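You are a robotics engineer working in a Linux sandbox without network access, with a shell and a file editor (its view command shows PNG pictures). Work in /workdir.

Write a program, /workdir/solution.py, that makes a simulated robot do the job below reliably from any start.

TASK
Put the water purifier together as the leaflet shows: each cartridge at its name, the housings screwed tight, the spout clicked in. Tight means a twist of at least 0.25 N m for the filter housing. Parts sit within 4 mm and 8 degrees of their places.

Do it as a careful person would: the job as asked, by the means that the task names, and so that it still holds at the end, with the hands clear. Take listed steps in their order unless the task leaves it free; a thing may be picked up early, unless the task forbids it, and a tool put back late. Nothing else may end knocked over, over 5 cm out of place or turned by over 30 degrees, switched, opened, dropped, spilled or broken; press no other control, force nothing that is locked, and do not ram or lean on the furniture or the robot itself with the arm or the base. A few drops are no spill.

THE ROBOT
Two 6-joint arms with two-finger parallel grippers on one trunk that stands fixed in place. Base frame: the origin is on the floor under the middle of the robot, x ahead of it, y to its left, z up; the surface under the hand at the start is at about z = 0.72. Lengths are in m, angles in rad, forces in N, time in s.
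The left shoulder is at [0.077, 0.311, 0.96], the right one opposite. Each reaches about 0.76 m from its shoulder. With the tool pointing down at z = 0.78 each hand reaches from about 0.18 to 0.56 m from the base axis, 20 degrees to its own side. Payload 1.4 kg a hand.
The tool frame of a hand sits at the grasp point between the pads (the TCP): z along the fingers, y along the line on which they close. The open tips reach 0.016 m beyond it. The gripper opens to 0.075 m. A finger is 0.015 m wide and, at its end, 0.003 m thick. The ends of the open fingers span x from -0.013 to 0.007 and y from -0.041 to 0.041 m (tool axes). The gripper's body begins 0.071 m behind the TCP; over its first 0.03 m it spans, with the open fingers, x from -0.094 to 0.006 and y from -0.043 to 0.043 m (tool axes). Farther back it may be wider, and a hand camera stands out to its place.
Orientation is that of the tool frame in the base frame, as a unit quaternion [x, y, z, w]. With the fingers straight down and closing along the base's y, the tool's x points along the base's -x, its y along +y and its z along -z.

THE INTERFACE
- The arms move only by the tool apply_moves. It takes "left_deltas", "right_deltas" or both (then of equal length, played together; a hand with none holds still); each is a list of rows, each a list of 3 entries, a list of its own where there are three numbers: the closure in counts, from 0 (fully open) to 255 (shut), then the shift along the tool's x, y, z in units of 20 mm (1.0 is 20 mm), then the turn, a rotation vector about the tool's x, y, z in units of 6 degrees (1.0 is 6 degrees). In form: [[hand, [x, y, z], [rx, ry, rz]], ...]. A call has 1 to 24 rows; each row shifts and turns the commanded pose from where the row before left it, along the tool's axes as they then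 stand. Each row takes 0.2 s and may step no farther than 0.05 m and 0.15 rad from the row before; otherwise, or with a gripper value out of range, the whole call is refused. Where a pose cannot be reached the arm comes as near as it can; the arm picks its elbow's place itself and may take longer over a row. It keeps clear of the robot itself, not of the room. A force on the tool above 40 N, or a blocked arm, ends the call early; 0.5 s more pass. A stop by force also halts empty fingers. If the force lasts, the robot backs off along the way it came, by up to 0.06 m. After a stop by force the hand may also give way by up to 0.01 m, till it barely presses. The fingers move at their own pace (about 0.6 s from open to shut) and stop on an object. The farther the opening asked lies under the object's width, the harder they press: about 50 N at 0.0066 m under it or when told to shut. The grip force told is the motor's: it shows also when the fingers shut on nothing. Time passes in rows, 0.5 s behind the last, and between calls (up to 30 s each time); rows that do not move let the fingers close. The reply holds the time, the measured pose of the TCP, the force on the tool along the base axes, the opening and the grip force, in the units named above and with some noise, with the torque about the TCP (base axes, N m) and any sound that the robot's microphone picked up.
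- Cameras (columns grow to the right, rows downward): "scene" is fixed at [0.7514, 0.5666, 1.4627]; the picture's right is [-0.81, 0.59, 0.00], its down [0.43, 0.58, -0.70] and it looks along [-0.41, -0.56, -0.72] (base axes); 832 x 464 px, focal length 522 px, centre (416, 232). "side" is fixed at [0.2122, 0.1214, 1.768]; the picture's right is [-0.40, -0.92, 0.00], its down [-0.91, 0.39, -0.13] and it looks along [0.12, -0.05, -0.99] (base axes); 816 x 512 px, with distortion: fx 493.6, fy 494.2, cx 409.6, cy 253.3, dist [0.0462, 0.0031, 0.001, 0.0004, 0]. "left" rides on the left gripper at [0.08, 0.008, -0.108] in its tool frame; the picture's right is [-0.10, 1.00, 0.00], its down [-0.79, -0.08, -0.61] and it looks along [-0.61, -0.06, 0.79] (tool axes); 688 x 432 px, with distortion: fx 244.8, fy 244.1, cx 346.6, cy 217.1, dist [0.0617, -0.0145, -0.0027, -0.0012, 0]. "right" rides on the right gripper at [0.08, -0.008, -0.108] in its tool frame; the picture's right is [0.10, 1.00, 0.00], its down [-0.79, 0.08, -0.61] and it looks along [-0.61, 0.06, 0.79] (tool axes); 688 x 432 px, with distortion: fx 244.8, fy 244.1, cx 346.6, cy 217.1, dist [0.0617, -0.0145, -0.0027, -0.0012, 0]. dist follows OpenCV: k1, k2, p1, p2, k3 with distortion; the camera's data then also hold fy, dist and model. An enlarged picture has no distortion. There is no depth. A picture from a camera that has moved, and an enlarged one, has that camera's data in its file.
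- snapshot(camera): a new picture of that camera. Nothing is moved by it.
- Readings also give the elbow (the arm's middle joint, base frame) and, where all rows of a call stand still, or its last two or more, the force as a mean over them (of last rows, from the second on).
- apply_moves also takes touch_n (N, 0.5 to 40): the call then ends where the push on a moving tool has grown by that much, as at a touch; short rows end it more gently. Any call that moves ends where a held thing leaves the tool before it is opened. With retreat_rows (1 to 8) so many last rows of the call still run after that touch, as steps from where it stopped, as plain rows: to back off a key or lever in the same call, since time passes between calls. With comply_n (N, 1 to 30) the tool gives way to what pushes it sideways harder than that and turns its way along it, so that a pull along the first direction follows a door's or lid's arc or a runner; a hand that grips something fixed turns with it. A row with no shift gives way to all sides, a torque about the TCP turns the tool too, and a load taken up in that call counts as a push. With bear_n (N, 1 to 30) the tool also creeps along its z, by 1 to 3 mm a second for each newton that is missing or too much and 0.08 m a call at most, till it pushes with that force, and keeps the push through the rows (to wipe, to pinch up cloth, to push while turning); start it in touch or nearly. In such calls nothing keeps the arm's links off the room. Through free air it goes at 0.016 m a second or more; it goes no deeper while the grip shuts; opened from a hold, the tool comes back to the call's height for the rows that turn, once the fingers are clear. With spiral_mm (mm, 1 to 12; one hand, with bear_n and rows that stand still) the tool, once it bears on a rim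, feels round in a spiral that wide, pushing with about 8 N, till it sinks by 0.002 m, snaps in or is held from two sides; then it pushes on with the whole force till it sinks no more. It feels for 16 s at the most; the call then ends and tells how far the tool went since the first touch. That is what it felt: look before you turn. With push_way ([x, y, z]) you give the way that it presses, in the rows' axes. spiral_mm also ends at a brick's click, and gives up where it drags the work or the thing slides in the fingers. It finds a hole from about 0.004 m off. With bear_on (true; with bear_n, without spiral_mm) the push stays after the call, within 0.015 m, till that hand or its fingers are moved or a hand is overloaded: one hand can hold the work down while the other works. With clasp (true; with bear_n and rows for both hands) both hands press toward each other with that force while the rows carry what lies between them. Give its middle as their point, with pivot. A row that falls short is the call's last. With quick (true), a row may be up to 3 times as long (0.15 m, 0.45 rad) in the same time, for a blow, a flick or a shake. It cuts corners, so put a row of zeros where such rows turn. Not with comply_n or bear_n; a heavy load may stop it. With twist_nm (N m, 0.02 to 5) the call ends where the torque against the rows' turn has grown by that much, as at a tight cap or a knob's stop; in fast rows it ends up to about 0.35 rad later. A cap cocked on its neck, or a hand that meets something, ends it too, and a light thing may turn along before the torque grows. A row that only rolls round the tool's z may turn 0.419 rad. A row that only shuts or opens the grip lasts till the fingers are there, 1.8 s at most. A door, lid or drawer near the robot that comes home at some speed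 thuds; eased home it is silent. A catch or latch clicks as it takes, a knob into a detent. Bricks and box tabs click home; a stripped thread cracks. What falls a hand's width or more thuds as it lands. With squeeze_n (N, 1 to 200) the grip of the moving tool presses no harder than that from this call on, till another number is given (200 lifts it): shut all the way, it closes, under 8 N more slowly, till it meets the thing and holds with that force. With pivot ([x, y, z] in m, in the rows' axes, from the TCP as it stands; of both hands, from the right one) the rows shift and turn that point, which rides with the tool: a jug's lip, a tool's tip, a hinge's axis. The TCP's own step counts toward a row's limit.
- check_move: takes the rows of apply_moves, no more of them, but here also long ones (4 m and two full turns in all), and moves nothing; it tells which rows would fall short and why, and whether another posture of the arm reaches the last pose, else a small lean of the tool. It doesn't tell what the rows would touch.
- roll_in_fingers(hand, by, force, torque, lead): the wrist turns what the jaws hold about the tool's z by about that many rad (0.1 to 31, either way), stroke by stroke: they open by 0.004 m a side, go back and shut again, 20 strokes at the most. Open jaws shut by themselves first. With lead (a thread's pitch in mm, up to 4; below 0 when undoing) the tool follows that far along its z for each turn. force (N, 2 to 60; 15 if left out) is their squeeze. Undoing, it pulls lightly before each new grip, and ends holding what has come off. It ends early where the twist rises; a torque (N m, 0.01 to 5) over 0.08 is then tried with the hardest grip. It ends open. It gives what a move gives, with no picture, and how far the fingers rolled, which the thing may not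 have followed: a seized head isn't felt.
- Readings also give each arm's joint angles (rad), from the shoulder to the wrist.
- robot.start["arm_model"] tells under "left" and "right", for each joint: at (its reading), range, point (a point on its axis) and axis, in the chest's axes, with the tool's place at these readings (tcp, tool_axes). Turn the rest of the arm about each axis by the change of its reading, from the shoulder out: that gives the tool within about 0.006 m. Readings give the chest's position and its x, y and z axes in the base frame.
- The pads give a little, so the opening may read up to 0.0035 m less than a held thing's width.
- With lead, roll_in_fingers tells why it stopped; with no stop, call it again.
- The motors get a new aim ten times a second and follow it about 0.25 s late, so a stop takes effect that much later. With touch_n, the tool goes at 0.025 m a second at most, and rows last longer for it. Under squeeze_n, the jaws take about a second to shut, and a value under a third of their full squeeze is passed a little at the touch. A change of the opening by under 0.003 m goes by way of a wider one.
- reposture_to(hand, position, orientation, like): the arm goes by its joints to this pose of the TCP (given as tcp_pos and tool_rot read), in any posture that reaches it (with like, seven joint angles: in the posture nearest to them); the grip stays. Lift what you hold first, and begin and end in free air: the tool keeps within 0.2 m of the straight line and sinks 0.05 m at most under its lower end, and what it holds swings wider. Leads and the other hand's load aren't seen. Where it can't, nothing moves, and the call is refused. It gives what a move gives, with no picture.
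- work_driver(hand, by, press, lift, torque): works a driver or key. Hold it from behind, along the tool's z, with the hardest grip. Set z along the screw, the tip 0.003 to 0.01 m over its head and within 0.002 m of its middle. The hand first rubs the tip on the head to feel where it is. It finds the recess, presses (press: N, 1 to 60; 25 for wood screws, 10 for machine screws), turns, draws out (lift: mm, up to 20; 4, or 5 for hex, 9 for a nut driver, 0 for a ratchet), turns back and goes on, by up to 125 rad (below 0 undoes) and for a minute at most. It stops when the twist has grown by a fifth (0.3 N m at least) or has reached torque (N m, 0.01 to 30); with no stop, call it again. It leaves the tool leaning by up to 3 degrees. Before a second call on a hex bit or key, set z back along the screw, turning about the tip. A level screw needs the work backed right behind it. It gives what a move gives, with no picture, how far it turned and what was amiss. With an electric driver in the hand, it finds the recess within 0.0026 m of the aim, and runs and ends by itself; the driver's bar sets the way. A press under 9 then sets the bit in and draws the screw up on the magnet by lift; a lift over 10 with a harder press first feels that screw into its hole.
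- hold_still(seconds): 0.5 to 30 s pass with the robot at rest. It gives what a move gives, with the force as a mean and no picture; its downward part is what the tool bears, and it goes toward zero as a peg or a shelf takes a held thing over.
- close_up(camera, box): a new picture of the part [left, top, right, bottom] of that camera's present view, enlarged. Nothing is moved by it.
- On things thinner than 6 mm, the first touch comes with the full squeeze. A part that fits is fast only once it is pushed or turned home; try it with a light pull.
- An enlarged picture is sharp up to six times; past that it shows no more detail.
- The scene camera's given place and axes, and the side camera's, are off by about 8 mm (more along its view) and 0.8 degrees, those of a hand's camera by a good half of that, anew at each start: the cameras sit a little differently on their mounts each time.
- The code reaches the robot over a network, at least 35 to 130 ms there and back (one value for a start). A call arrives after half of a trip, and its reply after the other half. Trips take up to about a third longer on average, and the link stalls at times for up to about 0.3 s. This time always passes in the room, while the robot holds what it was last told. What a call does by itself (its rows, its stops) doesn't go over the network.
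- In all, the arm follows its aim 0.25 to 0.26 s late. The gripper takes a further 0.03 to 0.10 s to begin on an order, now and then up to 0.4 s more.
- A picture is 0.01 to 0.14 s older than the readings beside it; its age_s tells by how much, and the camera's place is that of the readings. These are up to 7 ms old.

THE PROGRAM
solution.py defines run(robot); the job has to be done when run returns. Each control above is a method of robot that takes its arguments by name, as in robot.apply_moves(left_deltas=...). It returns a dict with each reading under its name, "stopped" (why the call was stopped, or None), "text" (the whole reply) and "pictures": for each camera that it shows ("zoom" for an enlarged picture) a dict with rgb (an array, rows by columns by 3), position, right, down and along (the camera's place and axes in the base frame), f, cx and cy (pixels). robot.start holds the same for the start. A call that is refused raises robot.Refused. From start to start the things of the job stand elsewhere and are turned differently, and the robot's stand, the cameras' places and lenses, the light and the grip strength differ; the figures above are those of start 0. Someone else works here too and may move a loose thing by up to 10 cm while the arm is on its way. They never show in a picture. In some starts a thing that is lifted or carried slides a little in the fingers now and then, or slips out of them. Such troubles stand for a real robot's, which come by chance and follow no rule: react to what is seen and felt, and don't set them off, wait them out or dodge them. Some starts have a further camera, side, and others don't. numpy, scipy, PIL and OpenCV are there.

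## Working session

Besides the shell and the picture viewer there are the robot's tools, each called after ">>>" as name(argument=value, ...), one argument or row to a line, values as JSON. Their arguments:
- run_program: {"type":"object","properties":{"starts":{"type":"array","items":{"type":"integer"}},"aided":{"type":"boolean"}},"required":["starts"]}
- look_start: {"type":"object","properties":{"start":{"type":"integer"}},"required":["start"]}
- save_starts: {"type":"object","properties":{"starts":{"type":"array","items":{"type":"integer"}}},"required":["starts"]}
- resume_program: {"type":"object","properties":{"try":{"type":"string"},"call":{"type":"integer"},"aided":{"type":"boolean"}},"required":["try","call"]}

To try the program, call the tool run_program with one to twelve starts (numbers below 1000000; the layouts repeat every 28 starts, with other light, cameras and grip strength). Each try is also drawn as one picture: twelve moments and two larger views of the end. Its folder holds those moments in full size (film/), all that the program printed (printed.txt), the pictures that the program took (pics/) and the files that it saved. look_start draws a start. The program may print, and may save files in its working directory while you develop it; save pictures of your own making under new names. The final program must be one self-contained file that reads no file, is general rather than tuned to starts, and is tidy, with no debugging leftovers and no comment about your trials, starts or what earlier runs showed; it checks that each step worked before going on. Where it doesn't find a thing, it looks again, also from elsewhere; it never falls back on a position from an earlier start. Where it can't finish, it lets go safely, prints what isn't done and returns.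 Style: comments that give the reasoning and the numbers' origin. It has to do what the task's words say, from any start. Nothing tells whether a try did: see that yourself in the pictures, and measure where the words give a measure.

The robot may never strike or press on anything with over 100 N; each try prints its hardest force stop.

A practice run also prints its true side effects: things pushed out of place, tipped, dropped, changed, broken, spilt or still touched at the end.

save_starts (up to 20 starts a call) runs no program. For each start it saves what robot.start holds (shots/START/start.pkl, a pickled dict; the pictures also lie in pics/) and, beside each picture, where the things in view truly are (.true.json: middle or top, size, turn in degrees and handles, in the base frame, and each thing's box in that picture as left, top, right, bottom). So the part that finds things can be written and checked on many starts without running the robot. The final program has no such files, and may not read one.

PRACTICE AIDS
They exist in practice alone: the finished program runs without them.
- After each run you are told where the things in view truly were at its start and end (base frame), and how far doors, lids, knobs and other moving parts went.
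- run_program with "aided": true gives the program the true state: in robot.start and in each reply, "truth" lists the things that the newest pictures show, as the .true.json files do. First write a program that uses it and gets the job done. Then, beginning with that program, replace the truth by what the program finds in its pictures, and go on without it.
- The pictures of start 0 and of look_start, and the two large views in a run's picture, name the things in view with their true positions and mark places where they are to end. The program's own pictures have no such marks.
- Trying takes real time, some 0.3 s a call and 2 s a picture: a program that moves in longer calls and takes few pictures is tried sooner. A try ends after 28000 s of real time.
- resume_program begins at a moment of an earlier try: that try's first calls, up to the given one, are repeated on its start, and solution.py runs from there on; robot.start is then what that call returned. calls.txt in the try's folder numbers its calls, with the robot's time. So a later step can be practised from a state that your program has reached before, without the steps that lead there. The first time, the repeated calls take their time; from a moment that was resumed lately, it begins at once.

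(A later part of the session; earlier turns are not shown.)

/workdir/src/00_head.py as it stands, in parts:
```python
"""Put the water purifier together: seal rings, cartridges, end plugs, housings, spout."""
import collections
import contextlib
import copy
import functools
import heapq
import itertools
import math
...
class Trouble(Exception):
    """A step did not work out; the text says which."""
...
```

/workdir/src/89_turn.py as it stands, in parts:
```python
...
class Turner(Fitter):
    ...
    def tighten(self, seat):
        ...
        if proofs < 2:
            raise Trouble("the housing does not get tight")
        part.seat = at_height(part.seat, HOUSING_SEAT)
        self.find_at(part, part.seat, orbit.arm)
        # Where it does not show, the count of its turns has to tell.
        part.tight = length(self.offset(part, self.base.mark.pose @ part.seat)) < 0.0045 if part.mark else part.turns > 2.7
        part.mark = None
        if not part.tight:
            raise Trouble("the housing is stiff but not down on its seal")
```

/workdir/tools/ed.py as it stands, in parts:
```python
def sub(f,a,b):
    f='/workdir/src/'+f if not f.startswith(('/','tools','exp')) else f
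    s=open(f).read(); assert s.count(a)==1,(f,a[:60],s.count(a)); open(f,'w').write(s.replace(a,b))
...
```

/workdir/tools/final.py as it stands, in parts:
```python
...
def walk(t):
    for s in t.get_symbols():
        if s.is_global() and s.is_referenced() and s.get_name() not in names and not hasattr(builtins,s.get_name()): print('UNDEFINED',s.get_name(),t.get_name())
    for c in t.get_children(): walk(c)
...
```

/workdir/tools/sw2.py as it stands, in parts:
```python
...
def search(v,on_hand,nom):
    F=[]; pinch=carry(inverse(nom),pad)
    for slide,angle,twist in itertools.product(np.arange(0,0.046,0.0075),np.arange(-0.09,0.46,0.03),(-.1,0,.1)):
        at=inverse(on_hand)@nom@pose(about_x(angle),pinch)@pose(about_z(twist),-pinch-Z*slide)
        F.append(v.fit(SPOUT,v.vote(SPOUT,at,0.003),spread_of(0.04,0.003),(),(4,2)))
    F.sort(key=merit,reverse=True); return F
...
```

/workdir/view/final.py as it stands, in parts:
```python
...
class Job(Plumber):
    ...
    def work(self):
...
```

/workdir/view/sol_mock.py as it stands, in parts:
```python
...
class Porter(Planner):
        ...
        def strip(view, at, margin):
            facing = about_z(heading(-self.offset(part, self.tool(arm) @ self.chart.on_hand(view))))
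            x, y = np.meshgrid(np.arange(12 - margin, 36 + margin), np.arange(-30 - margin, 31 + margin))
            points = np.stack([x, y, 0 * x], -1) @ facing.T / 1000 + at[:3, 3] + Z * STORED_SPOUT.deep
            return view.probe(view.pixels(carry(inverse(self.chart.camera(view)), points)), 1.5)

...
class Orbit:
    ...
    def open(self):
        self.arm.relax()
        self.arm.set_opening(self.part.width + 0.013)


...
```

View /workdir/runs/043_start170/film.png

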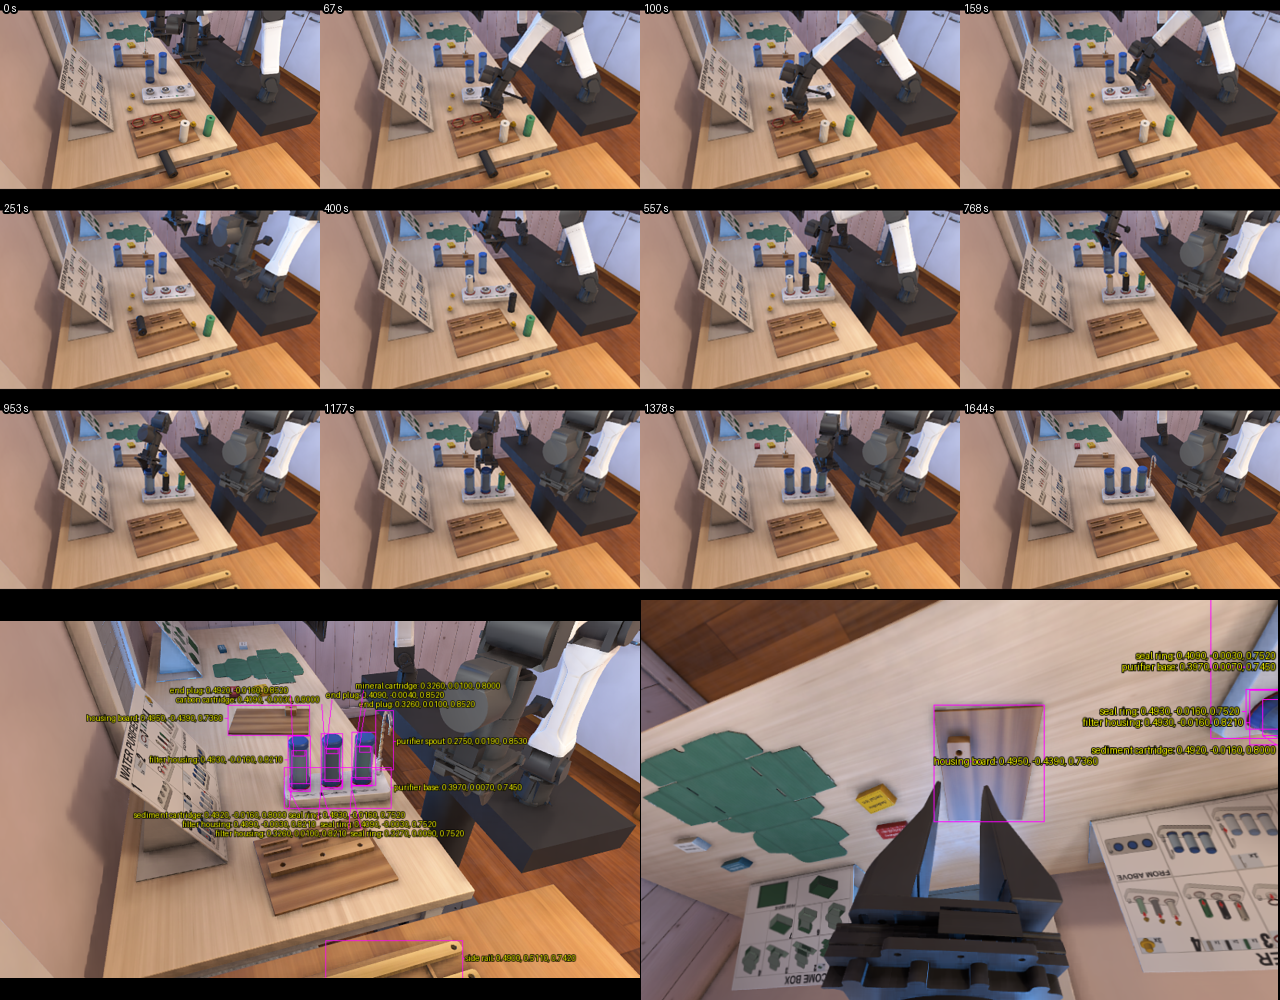

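```bash
cd /workdir; python3 - <<'E'
import glob,re
for r in sorted(glob.glob('runs/043*')):
    out=[];best=None;turns=0
    for l in open(r+'/notes.txt'):
        if '=====' in l:
            if best is not None: out.append((round(best,2),turns))
            best=0 if 'tighten' in l else None
        m=re.search(r'TIGHT\? \S+ \S+ (\S+) \[([^\]]*)\]',l)
        if m: best=max(best,float(m[2].split()[2])-float(m[1]))
        m=re.search(r'STROKE (\S+)',l)
        if m: turns=m[1]
    print(r,out)
E
cat src/20_shapes.py src/30_view.py src/40_map.py src/50_find.py src/00_head.py | python3 -c "
import sys,ast,re
s=sys.stdin.read()
for l in s.split('\n'):
    if '#' in l: print(l.strip())
for n in ast.walk(ast.parse(s)):
    if isinstance(n,(ast.FunctionDef,ast.ClassDef)): print(n.name+':',(ast.get_docstring(n) or '-').replace('\n',' '))
"
```

```text
runs/043_start170 [(0.6, '1101'), (0.47, '1092'), (0.42, '1091')]
runs/043_start174 [(0.42, '1095'), (0.46, '1091'), (0.41, '1090')]
runs/043_start179 [(0.45, '1090'), (0.41, '1091'), (0.49, '1090')]
runs/043_start180 [(0.47, '1114'), (0.62, '1095'), (0.55, '1092')]
runs/043_start181 [(0.49, '1090'), (0.47, '1090'), (0.41, '1090')]
runs/043_start183 [(0.61, '1126'), (0.42, '1101'), (0.56, '1101')]
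runs/043_start184 [(0.49, '1095'), (0.46, '1090'), (0.54, '1101')]
runs/043_start187 [(0.53, '1123'), (0.48, '1101'), (0.45, '1097')]
runs/043_start188 [(0.63, '1191'), (0.56, '1114'), (0.57, '1090')]
runs/043_start190 [(0.55, '1113'), (0.49, '1090'), (0.56, '1090')]
runs/043_start191 [(0.45, '1092'), (0.44, '1091'), (0.47, '1090')]
runs/043_start194 [(0.43, '1095'), (0.4, '1101'), (0.41, '1090')]
# ---------------------------------------------------------------- shapes
# A shape lists the edges that an eye sees of it: points, tangents, outward normals, and the step
# in log RGB that is expected across the edge on the way out (zero: any step will do). Sizes were
# measured by fitting these models to enlarged pictures.
# Edge points lie four pixels apart; a view is close if that is less than this (m).
# Where the tube runs along the line of sight it has no clear outline.
# The chamfered collar on top of the sleeve is its plainest feature.
# The far sides of the top show against the table; the near ones fade into the wall.
# Its clear wall shows faintly.
# ---------------------------------------------------------------- fitting shapes to pictures
# In log RGB an edge's step does not depend on the brightness or the colour of the light.
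# An outline hardly changes while the eye moves by a fiftieth of its distance.
# Grain alone gives slopes of up to about 0.01 a pixel.
# A seventh unknown is how far blur and sharpening push all edges outwards (pixels).
# Neighbouring edge points err alike, so many of them tell little more than 25 do.
# ---------------------------------------------------------------- self-calibration
# The hands truly lie some degrees from where the motors say. That is explained to about 0.7 mm by
# these unknowns of each arm, which are fitted together with the poses of all that is seen.
ERROR_SPREAD = np.array([0.04] * 6                              # zero points of the joints
+ [1e-6, 0.003, 0.003, 0.01, 0.01, 1e-6]  # sag of the gears, rad per N m
+ [0.01] * 3 + [0.007] * 3               # pose of the shoulder
+ [0.006] * 3 + [0.005] * 3)             # pose of the camera on the hand
# What is left differs from picture to picture: play in the joints (rad).
# Reweighting keeps a false fit, or a thing that was moved meanwhile, from bending the rest.
# Only errors relative to what was seen matter, so hold the best known landmark fixed.
# ---------------------------------------------------------------- finding things
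# Near the border a part of the pattern lies off the grid.
# Boards, shadows and parts are darker than the wood; of the rest the base is the bluer part.
# Chrome has no colour of its own, but an upright tube of it is streaked from top to bottom.
# Sight lines that hardly fall pass over the whole table and tell nothing.
# ---------------------------------------------------------------- geometry
# A pose is a 4 x 4 matrix; most helpers also take stacks of them. Lengths are in m, angles in rad.
circle: -
line: -
joined: parts: (points, tangents, normals), colour step, and which of the points count.
pierces: Whether the sight lines meet a tube (radius, bottom, top) on the z axis, between the shares near and far of the way to the points.
flanks: The two straight lines in the outline of a cylinder.
rim: A cylinder's rim, and the part of it over which the sight line grazes.
block: An obstacle: a prism on the frame's z axis over an oblong that is widened by the radius.
Lathe: A stack of cylinders (radius, bottom, top) with chamfered rims; z = 0 is its foot.  outline is the colour step across its outline; marks are circles (radius, height) drawn on it, details those that show only in a close view. plain is the share of its edge points at which a good fit finds an edge.
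Hoop: A seal ring: its bore is part of its outline.
Spout: Stem and sleeve on the z axis, and a tube that arches over towards -y. Only its edges between the heights low and high are fitted.
StoredSpout: The spout as it comes: its stem in a square block, sagging towards the arch.
Base: Origin in the middle of the footprint, x towards the spout's socket, the labels at -y.
Leaflet: An A3 sheet that leans back on a stand; origin in the middle of its lower edge, y to the back.
Fingers: Both fingers in the tool frame; y counts outwards from a finger's pad.
cartridge: Its end caps are glossy and mirror the room, so no colour step is expected at their rims.
sample: Bilinear samples at an (n, m, 2) array of pixels.
expected_part: The part of each change in colour that goes the expected way, or its size if any way will do.
Sighting: A shape's pose in a camera frame, and how firmly the edges hold it there.  For another pose, root @ difference(other, pose) + offset is the misfit in standard deviations. support is the share of the shape's visible edge points that found an edge; count their number.
View: One picture of a hand camera.
lever_effect: How a step about one point (turn, shift) shows as a step about a point that far from it.
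both: -
Landmark: A thing for as long as it stays put. spread: of its first guess, turn and shift in the room.
Map: Errors of the arms and poses of the things, by least squares over all sightings.
spread_of: -
Grid: The part of the table that the arms can reach, as a raster with x down the rows.
wood_colour: The table top fills most of the middle of the work space.
search_base: Find the base with the camera's pose known only to some degrees: a white oblong on wood, confirmed by the edges of its necks and labels. Returns a sighting or None.
soft: -
colour_classes: How much each pixel of the halved picture looks like each kind of thing (0 to 255), from its log colour against the wood's. "clear" tells which pixels count at all.
Votes: For each point over the table, the share of the views in which it has a colour. Only where a thing of that colour truly is do all views agree.
Trouble: A step did not work out; the text says which.
turn: -
turn_vector: -
about: -
pose: -
upright: -
inverse: -
carry: -
shifted: -
about_axis: The frame turned about the upright line through a point.
nudged: The frame turned about its own origin by step[:3] and shifted by step[3:].
difference: The step that takes b to a.
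length: -
unit: -
cross: Cross product along the last axis; much faster than numpy's on small arrays.
heading: -
swing: The smallest rotation that takes one unit vector to another.
hand_axes: Fingers down, then tilted towards the heading yaw; the camera is on the side behind them.
off_axis: -
__init__: -
blocks: -
distance: -
screens: What hides other things in a picture.
balls: -
stance: Its pose at rest on a floor, with the axis tilted towards the heading yaw and the middle over the origin.
probes: Points well inside it, and points just outside.
edges: -
__init__: -
balls: -
probes: -
edges: -
__init__: -
blocks: -
balls: -
probes: -
centre_line: Points and tangents of the tube.
edges: -
__init__: -
stance: -
blocks: -
edges: -
distance: -
screens: -
blocks: -
probes: Points on its top just inside the border, and just outside.
neck_edges: Edges of a neck at the origin. Its chamfer and inner parts count only in a close view.
edges: -
blocks: The sheet, and the table behind it, where its white would pass for a cartridge.
probes: The drawings of its two rows of panels; its blank lower strip and the table beside it.
__init__: -
distance: -
placed: -
edges: -
outlines: Polygons that cover the hand as its camera sees it.
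__init__: -
misfit: -
weighed: How many standard deviations it lies from an expected pose, and the best pose between the two.
__init__: -
forget: Free the picture; the sightings stay.
pixels: -
blurred: -
probe: Log colours at an (n, m, 2) array of pixels, blurring only the part of the picture they span.
hide_hand: Mask the gripper, given the tool's pose in the camera frame and a margin in m.
shows: -
outline: The shape's visible edge points: own coordinates, pixels, picture normals, colour steps.
profiles: Offsets along the normals, the slope of the expected kind there, and where it peaks.
find_edges: Offset along each normal to the best edge of the expected kind, and whether there is one.
vote: Shift the shape by up to reach (m), also in depth, to where most of its points have an edge.  Faint edges count like strong ones, which tells the right one among close parallel edges.
pull: Pixels that edge points go along their normals for each metre that they are shifted.
slide: Shift the shape across the picture, by up to reach (m), to where its edges fit best.  Returns the pose and a score between -1 and 1.
fit: Fit the shape's pose in the camera frame. spread: 6 x 6 covariance of the guess.
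__init__: -
__init__: -
mount: -
true_joints: -
tool: True pose of the tool at these readings; the newest picture tells the joints' play.
joints: The readings at which the tool truly has this pose.
on_hand: Pose of the view's camera in the tool frame.
camera: -
camera_effect: The camera's pose, and its step (about its own place) for each error and for play.
expect: Pose and covariance in the view's camera frame of what has this pose in the room.
add: -
equations: Misfits of a view's sightings, their slopes, and the slopes for the view's own play.
solve: -
__init__: -
warp: The picture as it would lie on a level plane, and where that plane is in view.
box: -
peaks: Best (score, layer, x, y) of a stack of score maps.
halved: -
__init__: -
total: -
level: A point that is in few views starts with most of a view against it.
mean: Mean vote of a set of points, for each place on the grid that their x and y count from.
likeness: For each stance and place on the grid: the colour inside the shape, less that just outside.
candidates: The best (score, pose) of a part.
base_places: The best poses of a base that was pushed from this pose, by its colour and its fitted parts'.
bare_table: For each place on the grid, the distance to the nearest thing that is not bare table top.
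border: -
```

```bash
cd /workdir; export OMP_NUM_THREADS=1; python3 - <<'E'
exec(open('tools/ed.py').read())
sub('00_head.py','''"""Put the water purifier together: seal rings, cartridges, end plugs, housings, spout."""''','''"""Put the water purifier together: seal rings, cartridges, end plugs, housings, spout.

The parts have about 1 mm of play, while the arms' readings are off by ten times that. So the hand
cameras guide every fit: models of the parts and of the base are matched to the edges in enlarged
pictures, and the arms' errors are estimated from the same pictures. Each step is checked (by
sight, by twist, or by the catch's sound) and is done again in another way if it did not work.
"""''')
sub('89_turn.py','''            raise Trouble("the housing is stiff but not down on its seal")
''','''            raise Trouble("the housing is stiff but not down on its seal")
        print(f"A housing is tight after {part.turns:.1f} turns, at {twist:.2f} N m.")
''')
E
python3 tools/mock.py 0 | head -5; python3 tools/final.py; rm -rf src_bak_044; cp -r src src_bak_044; cp solution.py view/final_044.py; python3 -c "import solution"; tail -5 solution.py
```

```text
A housing is tight after 3.0 turns, at 0.50 N m.
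A housing is tight after 3.1 turns, at 0.50 N m.
A housing is tight after 3.0 turns, at 0.50 N m.
The purifier is put together.
0 cpu 10 time 1033 rows 3550 calls 392 pics 98
unused local stance tilt 644
unused local stance floor 644
unused local edges eye 779
3219 lines; longest [129, 129, 129, 129, 129] over 130: 0
        print(f"Not done: {left}." if left else "The purifier is put together.")


def run(robot):
    Job(Link(robot)).work()
Exception ignored on flushing sys.stdout:
BrokenPipeError: [Errno 32] Broken pipe
```

>>> run_program(
  starts=[203,210,213,214,217,220,221,223,196,199,205,206],
)

```text
start 203: the program ran to its end; ended at 1510 s after 821 calls; force stops 0; side effects: none; picture: runs/044_start203/film.png
truly, at the start (base frame, m): purifier base middle [0.405, -0.059, 0.745], turned -94.0 degrees; seal ring middle [0.287, 0.155, 0.738], turned -90.0 degrees; sediment cartridge middle [0.345, 0.377, 0.77], turned -95.0 degrees; end plug middle [0.251, -0.056, 0.733], turned -115.0 degrees; seal ring middle [0.375, 0.156, 0.738], turned -90.0 degrees; carbon cartridge middle [0.502, 0.309, 0.778], turned 40.0 degrees; end plug middle [0.208, 0.014, 0.732], turned 129.0 degrees; seal ring middle [0.465, 0.156, 0.738], turned -90.0 degrees; mineral cartridge middle [0.221, 0.074, 0.738], turned 82.0 degrees; end plug middle [0.383, 0.254, 0.741], turned 70.0 degrees; filter housing middle [0.269, -0.331, 0.794], turned -134.0 degrees; filter housing middle [0.392, -0.302, 0.794], turned 141.0 degrees; filter housing middle [0.5, -0.373, 0.794], turned 89.0 degrees; purifier spout middle [0.297, -0.448, 0.834], turned -84.0 degrees; cartridge board middle [0.375, 0.22, 0.731], turned -90.0 degrees; housing board middle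 [0.389, -0.387, 0.736], turned -84.0 degrees
truly, at the end (base frame, m): purifier base middle [0.406, -0.059, 0.745], turned -94.0 degrees; seal ring middle [0.409, -0.129, 0.752], turned -140.0 degrees; sediment cartridge middle [0.422, 0.038, 0.8], turned -164.0 degrees; end plug middle [0.415, -0.045, 0.852], turned -156.0 degrees; seal ring middle [0.415, -0.046, 0.752], turned -104.0 degrees; carbon cartridge middle [0.415, -0.045, 0.8], turned -28.0 degrees; end plug middle [0.408, -0.13, 0.852], turned 115.0 degrees; seal ring middle [0.422, 0.038, 0.752], turned -115.0 degrees; mineral cartridge middle [0.408, -0.129, 0.8], turned -62.0 degrees; end plug middle [0.422, 0.039, 0.852], turned 46.0 degrees; filter housing middle [0.409, -0.129, 0.821], turned -16.0 degrees; filter housing middle [0.415, -0.045, 0.821], turned -150.0 degrees; filter housing middle [0.422, 0.038, 0.821], turned 113.0 degrees; purifier spout middle [0.403, -0.181, 0.853], turned -95.0 degrees; side rail middle [0.39, 0.511, 0.742], turned 0.0 degrees; housing board middle [0.389, -0.387, 0.736], turned -84.0 degrees
Mishap: the mineral cartridge is not where it was.
A housing is tight after 3.1 turns, at 0.45 N m.
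A housing is tight after 3.0 turns, at 0.42 N m.
A housing is tight after 3.0 turns, at 0.45 N m.
The purifier is put together.

start 210: the program ran to its end; ended at 1430 s after 757 calls; force stops 0; side effects: none; picture: runs/044_start210/film.png
truly, at the start (base frame, m): purifier base middle [0.452, -0.06, 0.745], turned 92.0 degrees; seal ring middle [0.367, 0.15, 0.738], turned -90.0 degrees; sediment cartridge middle [0.533, 0.357, 0.77], turned -32.0 degrees; end plug middle [0.334, 0.05, 0.733], turned -63.0 degrees; seal ring middle [0.457, 0.15, 0.738], turned -90.0 degrees; carbon cartridge middle [0.65, 0.3, 0.77], turned -175.0 degrees; end plug middle [0.4, 0.329, 0.733], turned -130.0 degrees; seal ring middle [0.547, 0.15, 0.738], turned -90.0 degrees; mineral cartridge middle [0.5, 0.284, 0.778], turned 160.0 degrees; end plug middle [0.619, 0.218, 0.733], turned -70.0 degrees; filter housing middle [0.31, -0.318, 0.786], turned -147.0 degrees; filter housing middle [0.558, -0.446, 0.794], turned 140.0 degrees; filter housing middle [0.487, -0.265, 0.786], turned 165.0 degrees; purifier spout middle [0.466, -0.505, 0.834], turned -74.0 degrees; corner post middle [0.355, 0.695, 0.793], turned -90.0 degrees; post cap middle [0.355, 0.632, 0.737], turned -90.0 degrees
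truly, at the end (base frame, m): purifier base middle [0.453, -0.06, 0.745], turned 92.0 degrees; seal ring middle [0.445, -0.075, 0.752], turned -104.0 degrees; sediment cartridge middle [0.448, -0.158, 0.8], turned -97.0 degrees; end plug middle [0.443, 0.01, 0.852], turned -76.0 degrees; seal ring middle [0.443, 0.009, 0.752], turned -107.0 degrees; carbon cartridge middle [0.445, -0.074, 0.8], turned 112.0 degrees; end plug middle [0.446, -0.074, 0.852], turned -173.0 degrees; seal ring middle [0.449, -0.158, 0.752], turned -119.0 degrees; mineral cartridge middle [0.442, 0.009, 0.8], turned 131.0 degrees; end plug middle [0.448, -0.158, 0.852], turned 85.0 degrees; filter housing middle [0.445, -0.074, 0.821], turned -45.0 degrees; filter housing middle [0.448, -0.158, 0.821], turned -130.0 degrees; filter housing middle [0.443, 0.009, 0.821], turned -141.0 degrees; purifier spout middle [0.443, 0.062, 0.853], turned 92.0 degrees; side rail middle [0.49, 0.511, 0.742], turned 0.0 degrees; post cap middle [0.355, 0.632, 0.737], turned -90.0 degrees
A housing is tight after 3.0 turns, at 0.42 N m.
A housing is tight after 3.0 turns, at 0.50 N m.
A housing is tight after 3.0 turns, at 0.46 N m.
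The purifier is put together.

start 213: the program ran to its end; ended at 1486 s after 869 calls; force stops 0; side effects: none; picture: runs/044_start213/film.png
truly, at the start (base frame, m): purifier base middle [0.48, -0.078, 0.745], turned -88.0 degrees; seal ring middle [0.379, 0.152, 0.738], turned -91.0 degrees; sediment cartridge middle [0.484, 0.359, 0.77], turned 19.0 degrees; end plug middle [0.294, -0.003, 0.733], turned -29.0 degrees; seal ring middle [0.469, 0.15, 0.738], turned -91.0 degrees; carbon cartridge middle [0.52, 0.264, 0.778], turned -151.0 degrees; end plug middle [0.467, 0.26, 0.741], turned 93.0 degrees; seal ring middle [0.559, 0.148, 0.738], turned -91.0 degrees; mineral cartridge middle [0.351, 0.341, 0.77], turned 141.0 degrees; end plug middle [0.621, 0.343, 0.733], turned -92.0 degrees; filter housing middle [0.411, -0.424, 0.794], turned -2.0 degrees; filter housing middle [0.561, -0.271, 0.786], turned 152.0 degrees; filter housing middle [0.683, -0.413, 0.746], turned -87.0 degrees; purifier spout middle [0.373, -0.493, 0.834], turned -82.0 degrees; housing board middle [0.463, -0.431, 0.736], turned -82.0 degrees; post cap middle [0.355, 0.632, 0.737], turned -90.0 degrees
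truly, at the end (base frame, m): purifier base middle [0.479, -0.078, 0.745], turned -88.0 degrees; seal ring middle [0.484, 0.019, 0.752], turned -99.0 degrees; sediment cartridge middle [0.484, 0.019, 0.8], turned -38.0 degrees; end plug middle [0.489, -0.148, 0.852], turned 59.0 degrees; seal ring middle [0.487, -0.064, 0.752], turned -116.0 degrees; carbon cartridge middle [0.486, -0.064, 0.8], turned 159.0 degrees; end plug middle [0.484, 0.019, 0.852], turned 54.0 degrees; seal ring middle [0.489, -0.148, 0.752], turned -90.0 degrees; mineral cartridge middle [0.489, -0.148, 0.8], turned 61.0 degrees; end plug middle [0.486, -0.064, 0.852], turned -136.0 degrees; filter housing middle [0.487, -0.064, 0.821], turned 121.0 degrees; filter housing middle [0.484, 0.02, 0.821], turned -174.0 degrees; filter housing middle [0.489, -0.148, 0.821], turned -46.0 degrees; purifier spout middle [0.488, -0.2, 0.853], turned -89.0 degrees; housing board middle [0.463, -0.431, 0.736], turned -82.0 degrees; side rail middle [0.49, 0.511, 0.742], turned 0.0 degrees
Mishap: the end plug is not where it was.
A housing is tight after 3.1 turns, at 0.51 N m.
A housing is tight after 3.0 turns, at 0.56 N m.
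Mishap: the housing is not where it was.
A housing is tight after 3.0 turns, at 0.45 N m.
The purifier is put together.

start 214: the program ran to its end; ended at 1593 s after 886 calls; force stops 0; side effects: none; picture: runs/044_start214/film.png
truly, at the start (base frame, m): purifier base middle [0.321, -0.123, 0.745], turned 13.0 degrees; seal ring middle [0.285, 0.156, 0.738], turned -90.0 degrees; sediment cartridge middle [0.282, 0.372, 0.77], turned -115.0 degrees; end plug middle [0.418, 0.09, 0.733], turned 104.0 degrees; seal ring middle [0.375, 0.156, 0.738], turned -90.0 degrees; carbon cartridge middle [0.469, 0.318, 0.778], turned 76.0 degrees; end plug middle [0.349, 0.278, 0.741], turned -45.0 degrees; seal ring middle [0.465, 0.156, 0.738], turned -90.0 degrees; mineral cartridge middle [0.184, 0.133, 0.77], turned 43.0 degrees; end plug middle [0.406, 0.35, 0.733], turned -98.0 degrees; filter housing middle [0.26, -0.324, 0.794], turned -58.0 degrees; filter housing middle [0.511, -0.268, 0.746], turned 159.0 degrees; filter housing middle [0.628, -0.37, 0.786], turned 100.0 degrees; purifier spout middle [0.234, -0.435, 0.834], turned -98.0 degrees; cartridge board middle [0.375, 0.22, 0.731], turned -90.0 degrees; housing board middle [0.338, -0.399, 0.736], turned -98.0 degrees
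truly, at the end (base frame, m): purifier base middle [0.321, -0.123, 0.745], turned 13.0 degrees; seal ring middle [0.224, -0.137, 0.752], turned -175.0 degrees; sediment cartridge middle [0.224, -0.137, 0.8], turned 27.0 degrees; end plug middle [0.387, -0.099, 0.852], turned 86.0 degrees; seal ring middle [0.306, -0.119, 0.752], turned -139.0 degrees; carbon cartridge middle [0.305, -0.118, 0.8], turned 4.0 degrees; end plug middle [0.305, -0.118, 0.852], turned -129.0 degrees; seal ring middle [0.387, -0.1, 0.752], turned -106.0 degrees; mineral cartridge middle [0.387, -0.099, 0.8], turned 120.0 degrees; end plug middle [0.224, -0.137, 0.852], turned 119.0 degrees; filter housing middle [0.387, -0.1, 0.821], turned 25.0 degrees; filter housing middle [0.224, -0.137, 0.821], turned 71.0 degrees; filter housing middle [0.305, -0.118, 0.821], turned 144.0 degrees; purifier spout middle [0.438, -0.09, 0.853], turned 12.0 degrees; housing board middle [0.338, -0.399, 0.736], turned -98.0 degrees; side rail middle [0.39, 0.511, 0.742], turned 0.0 degrees
Mishap: the mineral cartridge is not where it was.
Mishap: the mineral cartridge is not where it was.
Mishap: the mineral cartridge is not where it was.
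A housing is tight after 3.0 turns, at 0.57 N m.
A housing is tight after 3.0 turns, at 0.44 N m.
A housing is tight after 3.0 turns, at 0.41 N m.
The purifier is put together.

start 217: the program ran to its end; ended at 1533 s after 812 calls; force stops 0; side effects: none; picture: runs/044_start217/film.png
truly, at the start (base frame, m): purifier base middle [0.301, 0.053, 0.745], turned -124.0 degrees; seal ring middle [0.285, 0.256, 0.738], turned -90.0 degrees; sediment cartridge middle [0.377, 0.463, 0.77], turned -14.0 degrees; end plug middle [0.247, 0.357, 0.741], turned -137.0 degrees; seal ring middle [0.375, 0.256, 0.738], turned -90.0 degrees; carbon cartridge middle [0.51, 0.491, 0.737], turned 1.0 degrees; end plug middle [0.216, 0.422, 0.733], turned 161.0 degrees; seal ring middle [0.465, 0.256, 0.738], turned -90.0 degrees; mineral cartridge middle [0.274, 0.443, 0.77], turned 176.0 degrees; end plug middle [0.509, 0.364, 0.741], turned 92.0 degrees; filter housing middle [0.206, -0.176, 0.786], turned -22.0 degrees; filter housing middle [0.3, -0.292, 0.794], turned -179.0 degrees; filter housing middle [0.394, -0.15, 0.786], turned -130.0 degrees; purifier spout middle [0.252, -0.391, 0.834], turned -84.0 degrees; housing board middle [0.344, -0.332, 0.736], turned -84.0 degrees; cartridge board middle [0.375, 0.32, 0.731], turned -90.0 degrees
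truly, at the end (base frame, m): purifier base middle [0.301, 0.053, 0.745], turned -124.0 degrees; seal ring middle [0.362, 0.129, 0.752], turned -71.0 degrees; sediment cartridge middle [0.363, 0.129, 0.8], turned -12.0 degrees; end plug middle [0.268, -0.01, 0.852], turned -111.0 degrees; seal ring middle [0.315, 0.059, 0.752], turned -125.0 degrees; carbon cartridge middle [0.315, 0.059, 0.8], turned -33.0 degrees; end plug middle [0.315, 0.059, 0.852], turned 144.0 degrees; seal ring middle [0.268, -0.01, 0.752], turned -148.0 degrees; mineral cartridge middle [0.268, -0.01, 0.8], turned 70.0 degrees; end plug middle [0.363, 0.129, 0.852], turned 97.0 degrees; filter housing middle [0.362, 0.129, 0.821], turned -33.0 degrees; filter housing middle [0.315, 0.06, 0.821], turned -59.0 degrees; filter housing middle [0.268, -0.01, 0.821], turned -112.0 degrees; purifier spout middle [0.238, -0.051, 0.853], turned -125.0 degrees; housing board middle [0.344, -0.332, 0.736], turned -84.0 degrees; cartridge board middle [0.375, 0.32, 0.731], turned -90.0 degrees
Mishap: the end plug is not where it was.
A housing is tight after 3.0 turns, at 0.50 N m.
A housing is tight after 3.0 turns, at 0.46 N m.
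A housing is tight after 3.0 turns, at 0.43 N m.
The purifier is put together.

start 220: the program ran to its end; ended at 1645 s after 993 calls; force stops 0; side effects: none; picture: runs/044_start220/film.png
truly, at the start (base frame, m): purifier base middle [0.502, -0.063, 0.745], turned -88.0 degrees; seal ring middle [0.349, 0.138, 0.738], turned -89.0 degrees; sediment cartridge middle [0.394, 0.276, 0.778], turned 170.0 degrees; end plug middle [0.368, -0.045, 0.733], turned -102.0 degrees; seal ring middle [0.439, 0.14, 0.738], turned -89.0 degrees; carbon cartridge middle [0.639, 0.344, 0.738], turned 124.0 degrees; end plug middle [0.451, 0.348, 0.733], turned -100.0 degrees; seal ring middle [0.529, 0.142, 0.738], turned -89.0 degrees; mineral cartridge middle [0.362, 0.348, 0.77], turned -135.0 degrees; end plug middle [0.354, 0.022, 0.733], turned 39.0 degrees; filter housing middle [0.357, -0.257, 0.786], turned -147.0 degrees; filter housing middle [0.528, -0.428, 0.794], turned -85.0 degrees; filter housing middle [0.575, -0.267, 0.786], turned -69.0 degrees; purifier spout middle [0.407, -0.465, 0.834], turned -99.0 degrees; post cap middle [0.355, 0.632, 0.737], turned -90.0 degrees; corner post middle [0.355, 0.695, 0.793], turned -90.0 degrees
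truly, at the end (base frame, m): purifier base middle [0.503, -0.063, 0.745], turned -89.0 degrees; seal ring middle [0.509, 0.035, 0.752], turned -90.0 degrees; sediment cartridge middle [0.508, 0.035, 0.8], turned -162.0 degrees; end plug middle [0.508, 0.035, 0.852], turned -85.0 degrees; seal ring middle [0.511, -0.049, 0.752], turned -107.0 degrees; carbon cartridge middle [0.511, -0.049, 0.8], turned 133.0 degrees; end plug middle [0.513, -0.133, 0.852], turned 171.0 degrees; seal ring middle [0.512, -0.133, 0.752], turned -107.0 degrees; mineral cartridge middle [0.513, -0.133, 0.8], turned 148.0 degrees; end plug middle [0.511, -0.048, 0.852], turned 21.0 degrees; filter housing middle [0.512, -0.133, 0.821], turned -154.0 degrees; filter housing middle [0.51, -0.049, 0.821], turned -33.0 degrees; filter housing middle [0.509, 0.035, 0.821], turned -54.0 degrees; purifier spout middle [0.512, -0.184, 0.853], turned -89.0 degrees; housing board middle [0.511, -0.431, 0.736], turned -99.0 degrees; side rail middle [0.49, 0.511, 0.742], turned 0.0 degrees
Mishap: the end plug does not come to rest over its place.
A housing is tight after 3.0 turns, at 0.45 N m.
A housing is tight after 3.0 turns, at 0.41 N m.
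A housing is tight after 3.0 turns, at 0.45 N m.
The purifier is put together.

start 221: the program ran to its end; ended at 1828 s after 1153 calls; force stops 1, the hardest at 43 N; side effects: none; picture: runs/044_start221/film.png
truly, at the start (base frame, m): purifier base middle [0.565, -0.067, 0.745], turned -71.0 degrees; seal ring middle [0.435, 0.156, 0.738], turned -90.0 degrees; sediment cartridge middle [0.515, 0.313, 0.778], turned -172.0 degrees; end plug middle [0.336, -0.041, 0.733], turned 163.0 degrees; seal ring middle [0.525, 0.156, 0.738], turned -90.0 degrees; carbon cartridge middle [0.65, 0.279, 0.778], turned -71.0 degrees; end plug middle [0.382, 0.061, 0.733], turned -58.0 degrees; seal ring middle [0.615, 0.156, 0.738], turned -90.0 degrees; mineral cartridge middle [0.493, 0.381, 0.738], turned 90.0 degrees; end plug middle [0.362, 0.344, 0.733], turned -96.0 degrees; filter housing middle [0.439, -0.322, 0.794], turned -70.0 degrees; filter housing middle [0.574, -0.422, 0.794], turned 118.0 degrees; filter housing middle [0.67, -0.283, 0.786], turned 101.0 degrees; purifier spout middle [0.361, -0.428, 0.834], turned -107.0 degrees; corner post middle [0.405, 0.695, 0.793], turned -90.0 degrees; post cap middle [0.405, 0.632, 0.737], turned -90.0 degrees
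truly, at the end (base frame, m): purifier base middle [0.567, -0.067, 0.745], turned -71.0 degrees; seal ring middle [0.57, -0.051, 0.752], turned -109.0 degrees; sediment cartridge middle [0.542, 0.028, 0.8], turned 143.0 degrees; end plug middle [0.596, -0.13, 0.852], turned 131.0 degrees; seal ring middle [0.598, -0.13, 0.752], turned -117.0 degrees; carbon cartridge middle [0.57, -0.051, 0.8], turned -129.0 degrees; end plug middle [0.57, -0.051, 0.852], turned -76.0 degrees; seal ring middle [0.543, 0.028, 0.752], turned -112.0 degrees; mineral cartridge middle [0.597, -0.13, 0.8], turned 4.0 degrees; end plug middle [0.542, 0.028, 0.852], turned -136.0 degrees; filter housing middle [0.597, -0.13, 0.821], turned -57.0 degrees; filter housing middle [0.542, 0.029, 0.821], turned 129.0 degrees; filter housing middle [0.57, -0.051, 0.821], turned 114.0 degrees; purifier spout middle [0.515, -0.131, 0.727], turned -102.0 degrees; housing board middle [0.469, -0.408, 0.736], turned -106.0 degrees; post cap middle [0.405, 0.632, 0.737], turned -90.0 degrees
A housing is tight after 3.1 turns, at 0.53 N m.
A housing is tight after 3.1 turns, at 0.54 N m.
A housing is tight after 3.2 turns, at 0.54 N m.
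Mishap: the base is not where it was.
Mishap: the base is not where it was.
Mishap: the base is not where it was.
Mishap: the base is not where it was.
Mishap: the base is not where it was.
Mishap: the base is not where it was.
Not done: click the spout in, arch to the front.

start 223: the program ran to its end; ended at 1464 s after 809 calls; force stops 0; side effects: none; picture: runs/044_start223/film.png
truly, at the start (base frame, m): purifier base middle [0.386, -0.066, 0.745], turned 160.0 degrees; seal ring middle [0.335, 0.156, 0.738], turned -90.0 degrees; sediment cartridge middle [0.342, 0.358, 0.77], turned 91.0 degrees; end plug middle [0.264, 0.241, 0.733], turned 1.0 degrees; seal ring middle [0.425, 0.156, 0.738], turned -90.0 degrees; carbon cartridge middle [0.437, 0.278, 0.778], turned -13.0 degrees; end plug middle [0.479, 0.374, 0.733], turned 153.0 degrees; seal ring middle [0.515, 0.156, 0.738], turned -90.0 degrees; mineral cartridge middle [0.24, 0.156, 0.77], turned 104.0 degrees; end plug middle [0.582, 0.103, 0.733], turned -92.0 degrees; filter housing middle [0.346, -0.326, 0.794], turned 129.0 degrees; filter housing middle [0.424, -0.27, 0.786], turned -17.0 degrees; filter housing middle [0.489, -0.386, 0.794], turned 17.0 degrees; purifier spout middle [0.336, -0.451, 0.834], turned -93.0 degrees; cartridge board middle [0.425, 0.22, 0.731], turned -90.0 degrees; housing board middle [0.436, -0.406, 0.736], turned -93.0 degrees
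truly, at the end (base frame, m): purifier base middle [0.385, -0.066, 0.745], turned 160.0 degrees; seal ring middle [0.475, -0.106, 0.752], turned -136.0 degrees; sediment cartridge middle [0.475, -0.106, 0.8], turned -3.0 degrees; end plug middle [0.475, -0.106, 0.852], turned -61.0 degrees; seal ring middle [0.396, -0.078, 0.752], turned -116.0 degrees; carbon cartridge middle [0.396, -0.078, 0.8], turned -88.0 degrees; end plug middle [0.396, -0.078, 0.852], turned 94.0 degrees; seal ring middle [0.317, -0.05, 0.752], turned -128.0 degrees; mineral cartridge middle [0.317, -0.049, 0.8], turned 160.0 degrees; end plug middle [0.316, -0.05, 0.852], turned -33.0 degrees; filter housing middle [0.396, -0.078, 0.821], turned 115.0 degrees; filter housing middle [0.317, -0.05, 0.821], turned -17.0 degrees; filter housing middle [0.475, -0.106, 0.821], turned 34.0 degrees; purifier spout middle [0.269, -0.031, 0.853], turned 160.0 degrees; side rail middle [0.44, 0.511, 0.742], turned 0.0 degrees; housing board middle [0.436, -0.406, 0.736], turned -93.0 degrees
Mishap: stopped in row 8 (left hand): the held thing left the tool; the commanded pose is now the measured one.
Mishap: the end plug is not where it was.
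A housing is tight after 3.0 turns, at 0.46 N m.
A housing is tight after 3.1 turns, at 0.44 N m.
A housing is tight after 3.0 turns, at 0.50 N m.
The purifier is put together.

start 196: the program ran to its end; ended at 1406 s after 764 calls; force stops 0; side effects: none; picture: runs/044_start196/film.png
truly, at the start (base frame, m): purifier base middle [0.357, -0.06, 0.745], turned 26.0 degrees; seal ring middle [0.363, 0.251, 0.738], turned -95.0 degrees; sediment cartridge middle [0.405, 0.445, 0.77], turned -48.0 degrees; end plug middle [0.236, 0.099, 0.733], turned -8.0 degrees; seal ring middle [0.453, 0.243, 0.738], turned -95.0 degrees; carbon cartridge middle [0.482, 0.387, 0.778], turned -22.0 degrees; end plug middle [0.568, 0.024, 0.733], turned -44.0 degrees; seal ring middle [0.542, 0.235, 0.738], turned -95.0 degrees; mineral cartridge middle [0.265, 0.344, 0.77], turned -43.0 degrees; end plug middle [0.477, 0.115, 0.733], turned -111.0 degrees; filter housing middle [0.33, -0.253, 0.794], turned -94.0 degrees; filter housing middle [0.435, -0.271, 0.794], turned -74.0 degrees; filter housing middle [0.592, -0.192, 0.786], turned -177.0 degrees; purifier spout middle [0.315, -0.341, 0.834], turned -98.0 degrees; housing board middle [0.417, -0.299, 0.736], turned -94.0 degrees; side rail middle [0.44, 0.611, 0.742], turned 0.0 degrees
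truly, at the end (base frame, m): purifier base middle [0.356, -0.059, 0.745], turned 25.0 degrees; seal ring middle [0.264, -0.093, 0.752], turned -170.0 degrees; sediment cartridge middle [0.264, -0.094, 0.8], turned 165.0 degrees; end plug middle [0.264, -0.094, 0.852], turned 34.0 degrees; seal ring middle [0.416, -0.022, 0.752], turned -156.0 degrees; carbon cartridge middle [0.34, -0.058, 0.8], turned -75.0 degrees; end plug middle [0.34, -0.058, 0.852], turned -88.0 degrees; seal ring middle [0.34, -0.058, 0.752], turned -143.0 degrees; mineral cartridge middle [0.415, -0.022, 0.8], turned -164.0 degrees; end plug middle [0.415, -0.022, 0.852], turned -129.0 degrees; filter housing middle [0.264, -0.094, 0.821], turned -77.0 degrees; filter housing middle [0.416, -0.021, 0.821], turned -3.0 degrees; filter housing middle [0.34, -0.057, 0.821], turned -165.0 degrees; purifier spout middle [0.463, -0.001, 0.853], turned 25.0 degrees; housing board middle [0.417, -0.299, 0.736], turned -94.0 degrees; cartridge board middle [0.458, 0.307, 0.731], turned -95.0 degrees
A housing is tight after 3.1 turns, at 0.50 N m.
A housing is tight after 3.0 turns, at 0.45 N m.
A housing is tight after 3.0 turns, at 0.46 N m.
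The purifier is put together.

start 199: the program ran to its end; ended at 1645 s after 934 calls; force stops 0; side effects: none; picture: runs/044_start199/film.png
truly, at the start (base frame, m): purifier base middle [0.469, 0.001, 0.745], turned 171.0 degrees; seal ring middle [0.38, 0.242, 0.738], turned -91.0 degrees; sediment cartridge middle [0.472, 0.366, 0.778], turned -91.0 degrees; end plug middle [0.323, 0.126, 0.733], turned -11.0 degrees; seal ring middle [0.47, 0.24, 0.738], turned -91.0 degrees; carbon cartridge middle [0.55, 0.399, 0.778], turned -26.0 degrees; end plug middle [0.58, 0.154, 0.733], turned 16.0 degrees; seal ring middle [0.56, 0.239, 0.738], turned -91.0 degrees; mineral cartridge middle [0.448, 0.46, 0.77], turned 74.0 degrees; end plug middle [0.319, 0.284, 0.733], turned 157.0 degrees; filter housing middle [0.41, -0.155, 0.786], turned 44.0 degrees; filter housing middle [0.52, -0.356, 0.794], turned 72.0 degrees; filter housing middle [0.593, -0.129, 0.747], turned -61.0 degrees; purifier spout middle [0.36, -0.351, 0.834], turned -103.0 degrees; tea packet middle [0.48, -0.59, 0.731], turned -82.0 degrees; side rail middle [0.49, 0.611, 0.742], turned 0.0 degrees
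truly, at the end (base frame, m): purifier base middle [0.467, 0.001, 0.745], turned 171.0 degrees; seal ring middle [0.48, -0.01, 0.752], turned -110.0 degrees; sediment cartridge middle [0.563, -0.023, 0.8], turned -147.0 degrees; end plug middle [0.563, -0.023, 0.852], turned -44.0 degrees; seal ring middle [0.563, -0.023, 0.752], turned -117.0 degrees; carbon cartridge middle [0.48, -0.01, 0.8], turned -63.0 degrees; end plug middle [0.48, -0.009, 0.852], turned -10.0 degrees; seal ring middle [0.398, 0.004, 0.752], turned -107.0 degrees; mineral cartridge middle [0.397, 0.004, 0.8], turned 26.0 degrees; end plug middle [0.397, 0.004, 0.852], turned 130.0 degrees; filter housing middle [0.563, -0.023, 0.821], turned 28.0 degrees; filter housing middle [0.48, -0.01, 0.821], turned 131.0 degrees; filter housing middle [0.397, 0.004, 0.821], turned -103.0 degrees; purifier spout middle [0.346, 0.014, 0.853], turned 171.0 degrees; housing board middle [0.467, -0.324, 0.736], turned -103.0 degrees; cartridge board middle [0.471, 0.304, 0.731], turned -91.0 degrees
A housing is tight after 3.1 turns, at 0.51 N m.
A housing is tight after 3.0 turns, at 0.46 N m.
A housing is tight after 3.1 turns, at 0.54 N m.
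Mishap: the spout does not come to rest over its place.
The purifier is put together.

start 205: the program ran to its end; ended at 1551 s after 893 calls; force stops 0; side effects: none; picture: runs/044_start205/film.png
truly, at the start (base frame, m): purifier base middle [0.483, -0.071, 0.745], turned 172.0 degrees; seal ring middle [0.355, 0.153, 0.738], turned -87.0 degrees; sediment cartridge middle [0.506, 0.295, 0.778], turned 153.0 degrees; end plug middle [0.374, 0.373, 0.733], turned 153.0 degrees; seal ring middle [0.445, 0.158, 0.738], turned -87.0 degrees; carbon cartridge middle [0.569, 0.319, 0.778], turned -67.0 degrees; end plug middle [0.395, 0.074, 0.733], turned -7.0 degrees; seal ring middle [0.535, 0.164, 0.738], turned -87.0 degrees; mineral cartridge middle [0.434, 0.313, 0.778], turned 81.0 degrees; end plug middle [0.572, 0.38, 0.733], turned -94.0 degrees; filter housing middle [0.28, -0.319, 0.786], turned 173.0 degrees; filter housing middle [0.505, -0.407, 0.794], turned -54.0 degrees; filter housing middle [0.56, -0.308, 0.794], turned 101.0 degrees; purifier spout middle [0.424, -0.471, 0.834], turned -71.0 degrees; housing board middle [0.501, -0.392, 0.736], turned -71.0 degrees; corner post middle [0.355, 0.695, 0.793], turned -90.0 degrees
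truly, at the end (base frame, m): purifier base middle [0.483, -0.073, 0.745], turned 172.0 degrees; seal ring middle [0.579, -0.095, 0.752], turned -131.0 degrees; sediment cartridge middle [0.579, -0.095, 0.8], turned 125.0 degrees; end plug middle [0.413, -0.071, 0.852], turned 92.0 degrees; seal ring middle [0.496, -0.082, 0.752], turned -103.0 degrees; carbon cartridge middle [0.496, -0.083, 0.8], turned -68.0 degrees; end plug middle [0.579, -0.095, 0.852], turned -38.0 degrees; seal ring middle [0.413, -0.071, 0.752], turned -125.0 degrees; mineral cartridge middle [0.413, -0.07, 0.8], turned 51.0 degrees; end plug middle [0.496, -0.082, 0.852], turned -136.0 degrees; filter housing middle [0.413, -0.07, 0.821], turned -108.0 degrees; filter housing middle [0.496, -0.082, 0.821], turned -32.0 degrees; filter housing middle [0.579, -0.095, 0.821], turned 125.0 degrees; purifier spout middle [0.362, -0.061, 0.853], turned 171.0 degrees; side rail middle [0.49, 0.511, 0.742], turned 0.0 degrees; housing board middle [0.501, -0.392, 0.736], turned -71.0 degrees
A housing is tight after 3.2 turns, at 0.46 N m.
Mishap: the housing is stiff but not down on its seal.
A housing is tight after 3.1 turns, at 0.59 N m.
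A housing is tight after 3.0 turns, at 0.47 N m.
The purifier is put together.

start 206: the simulator could not run this start; take another
```

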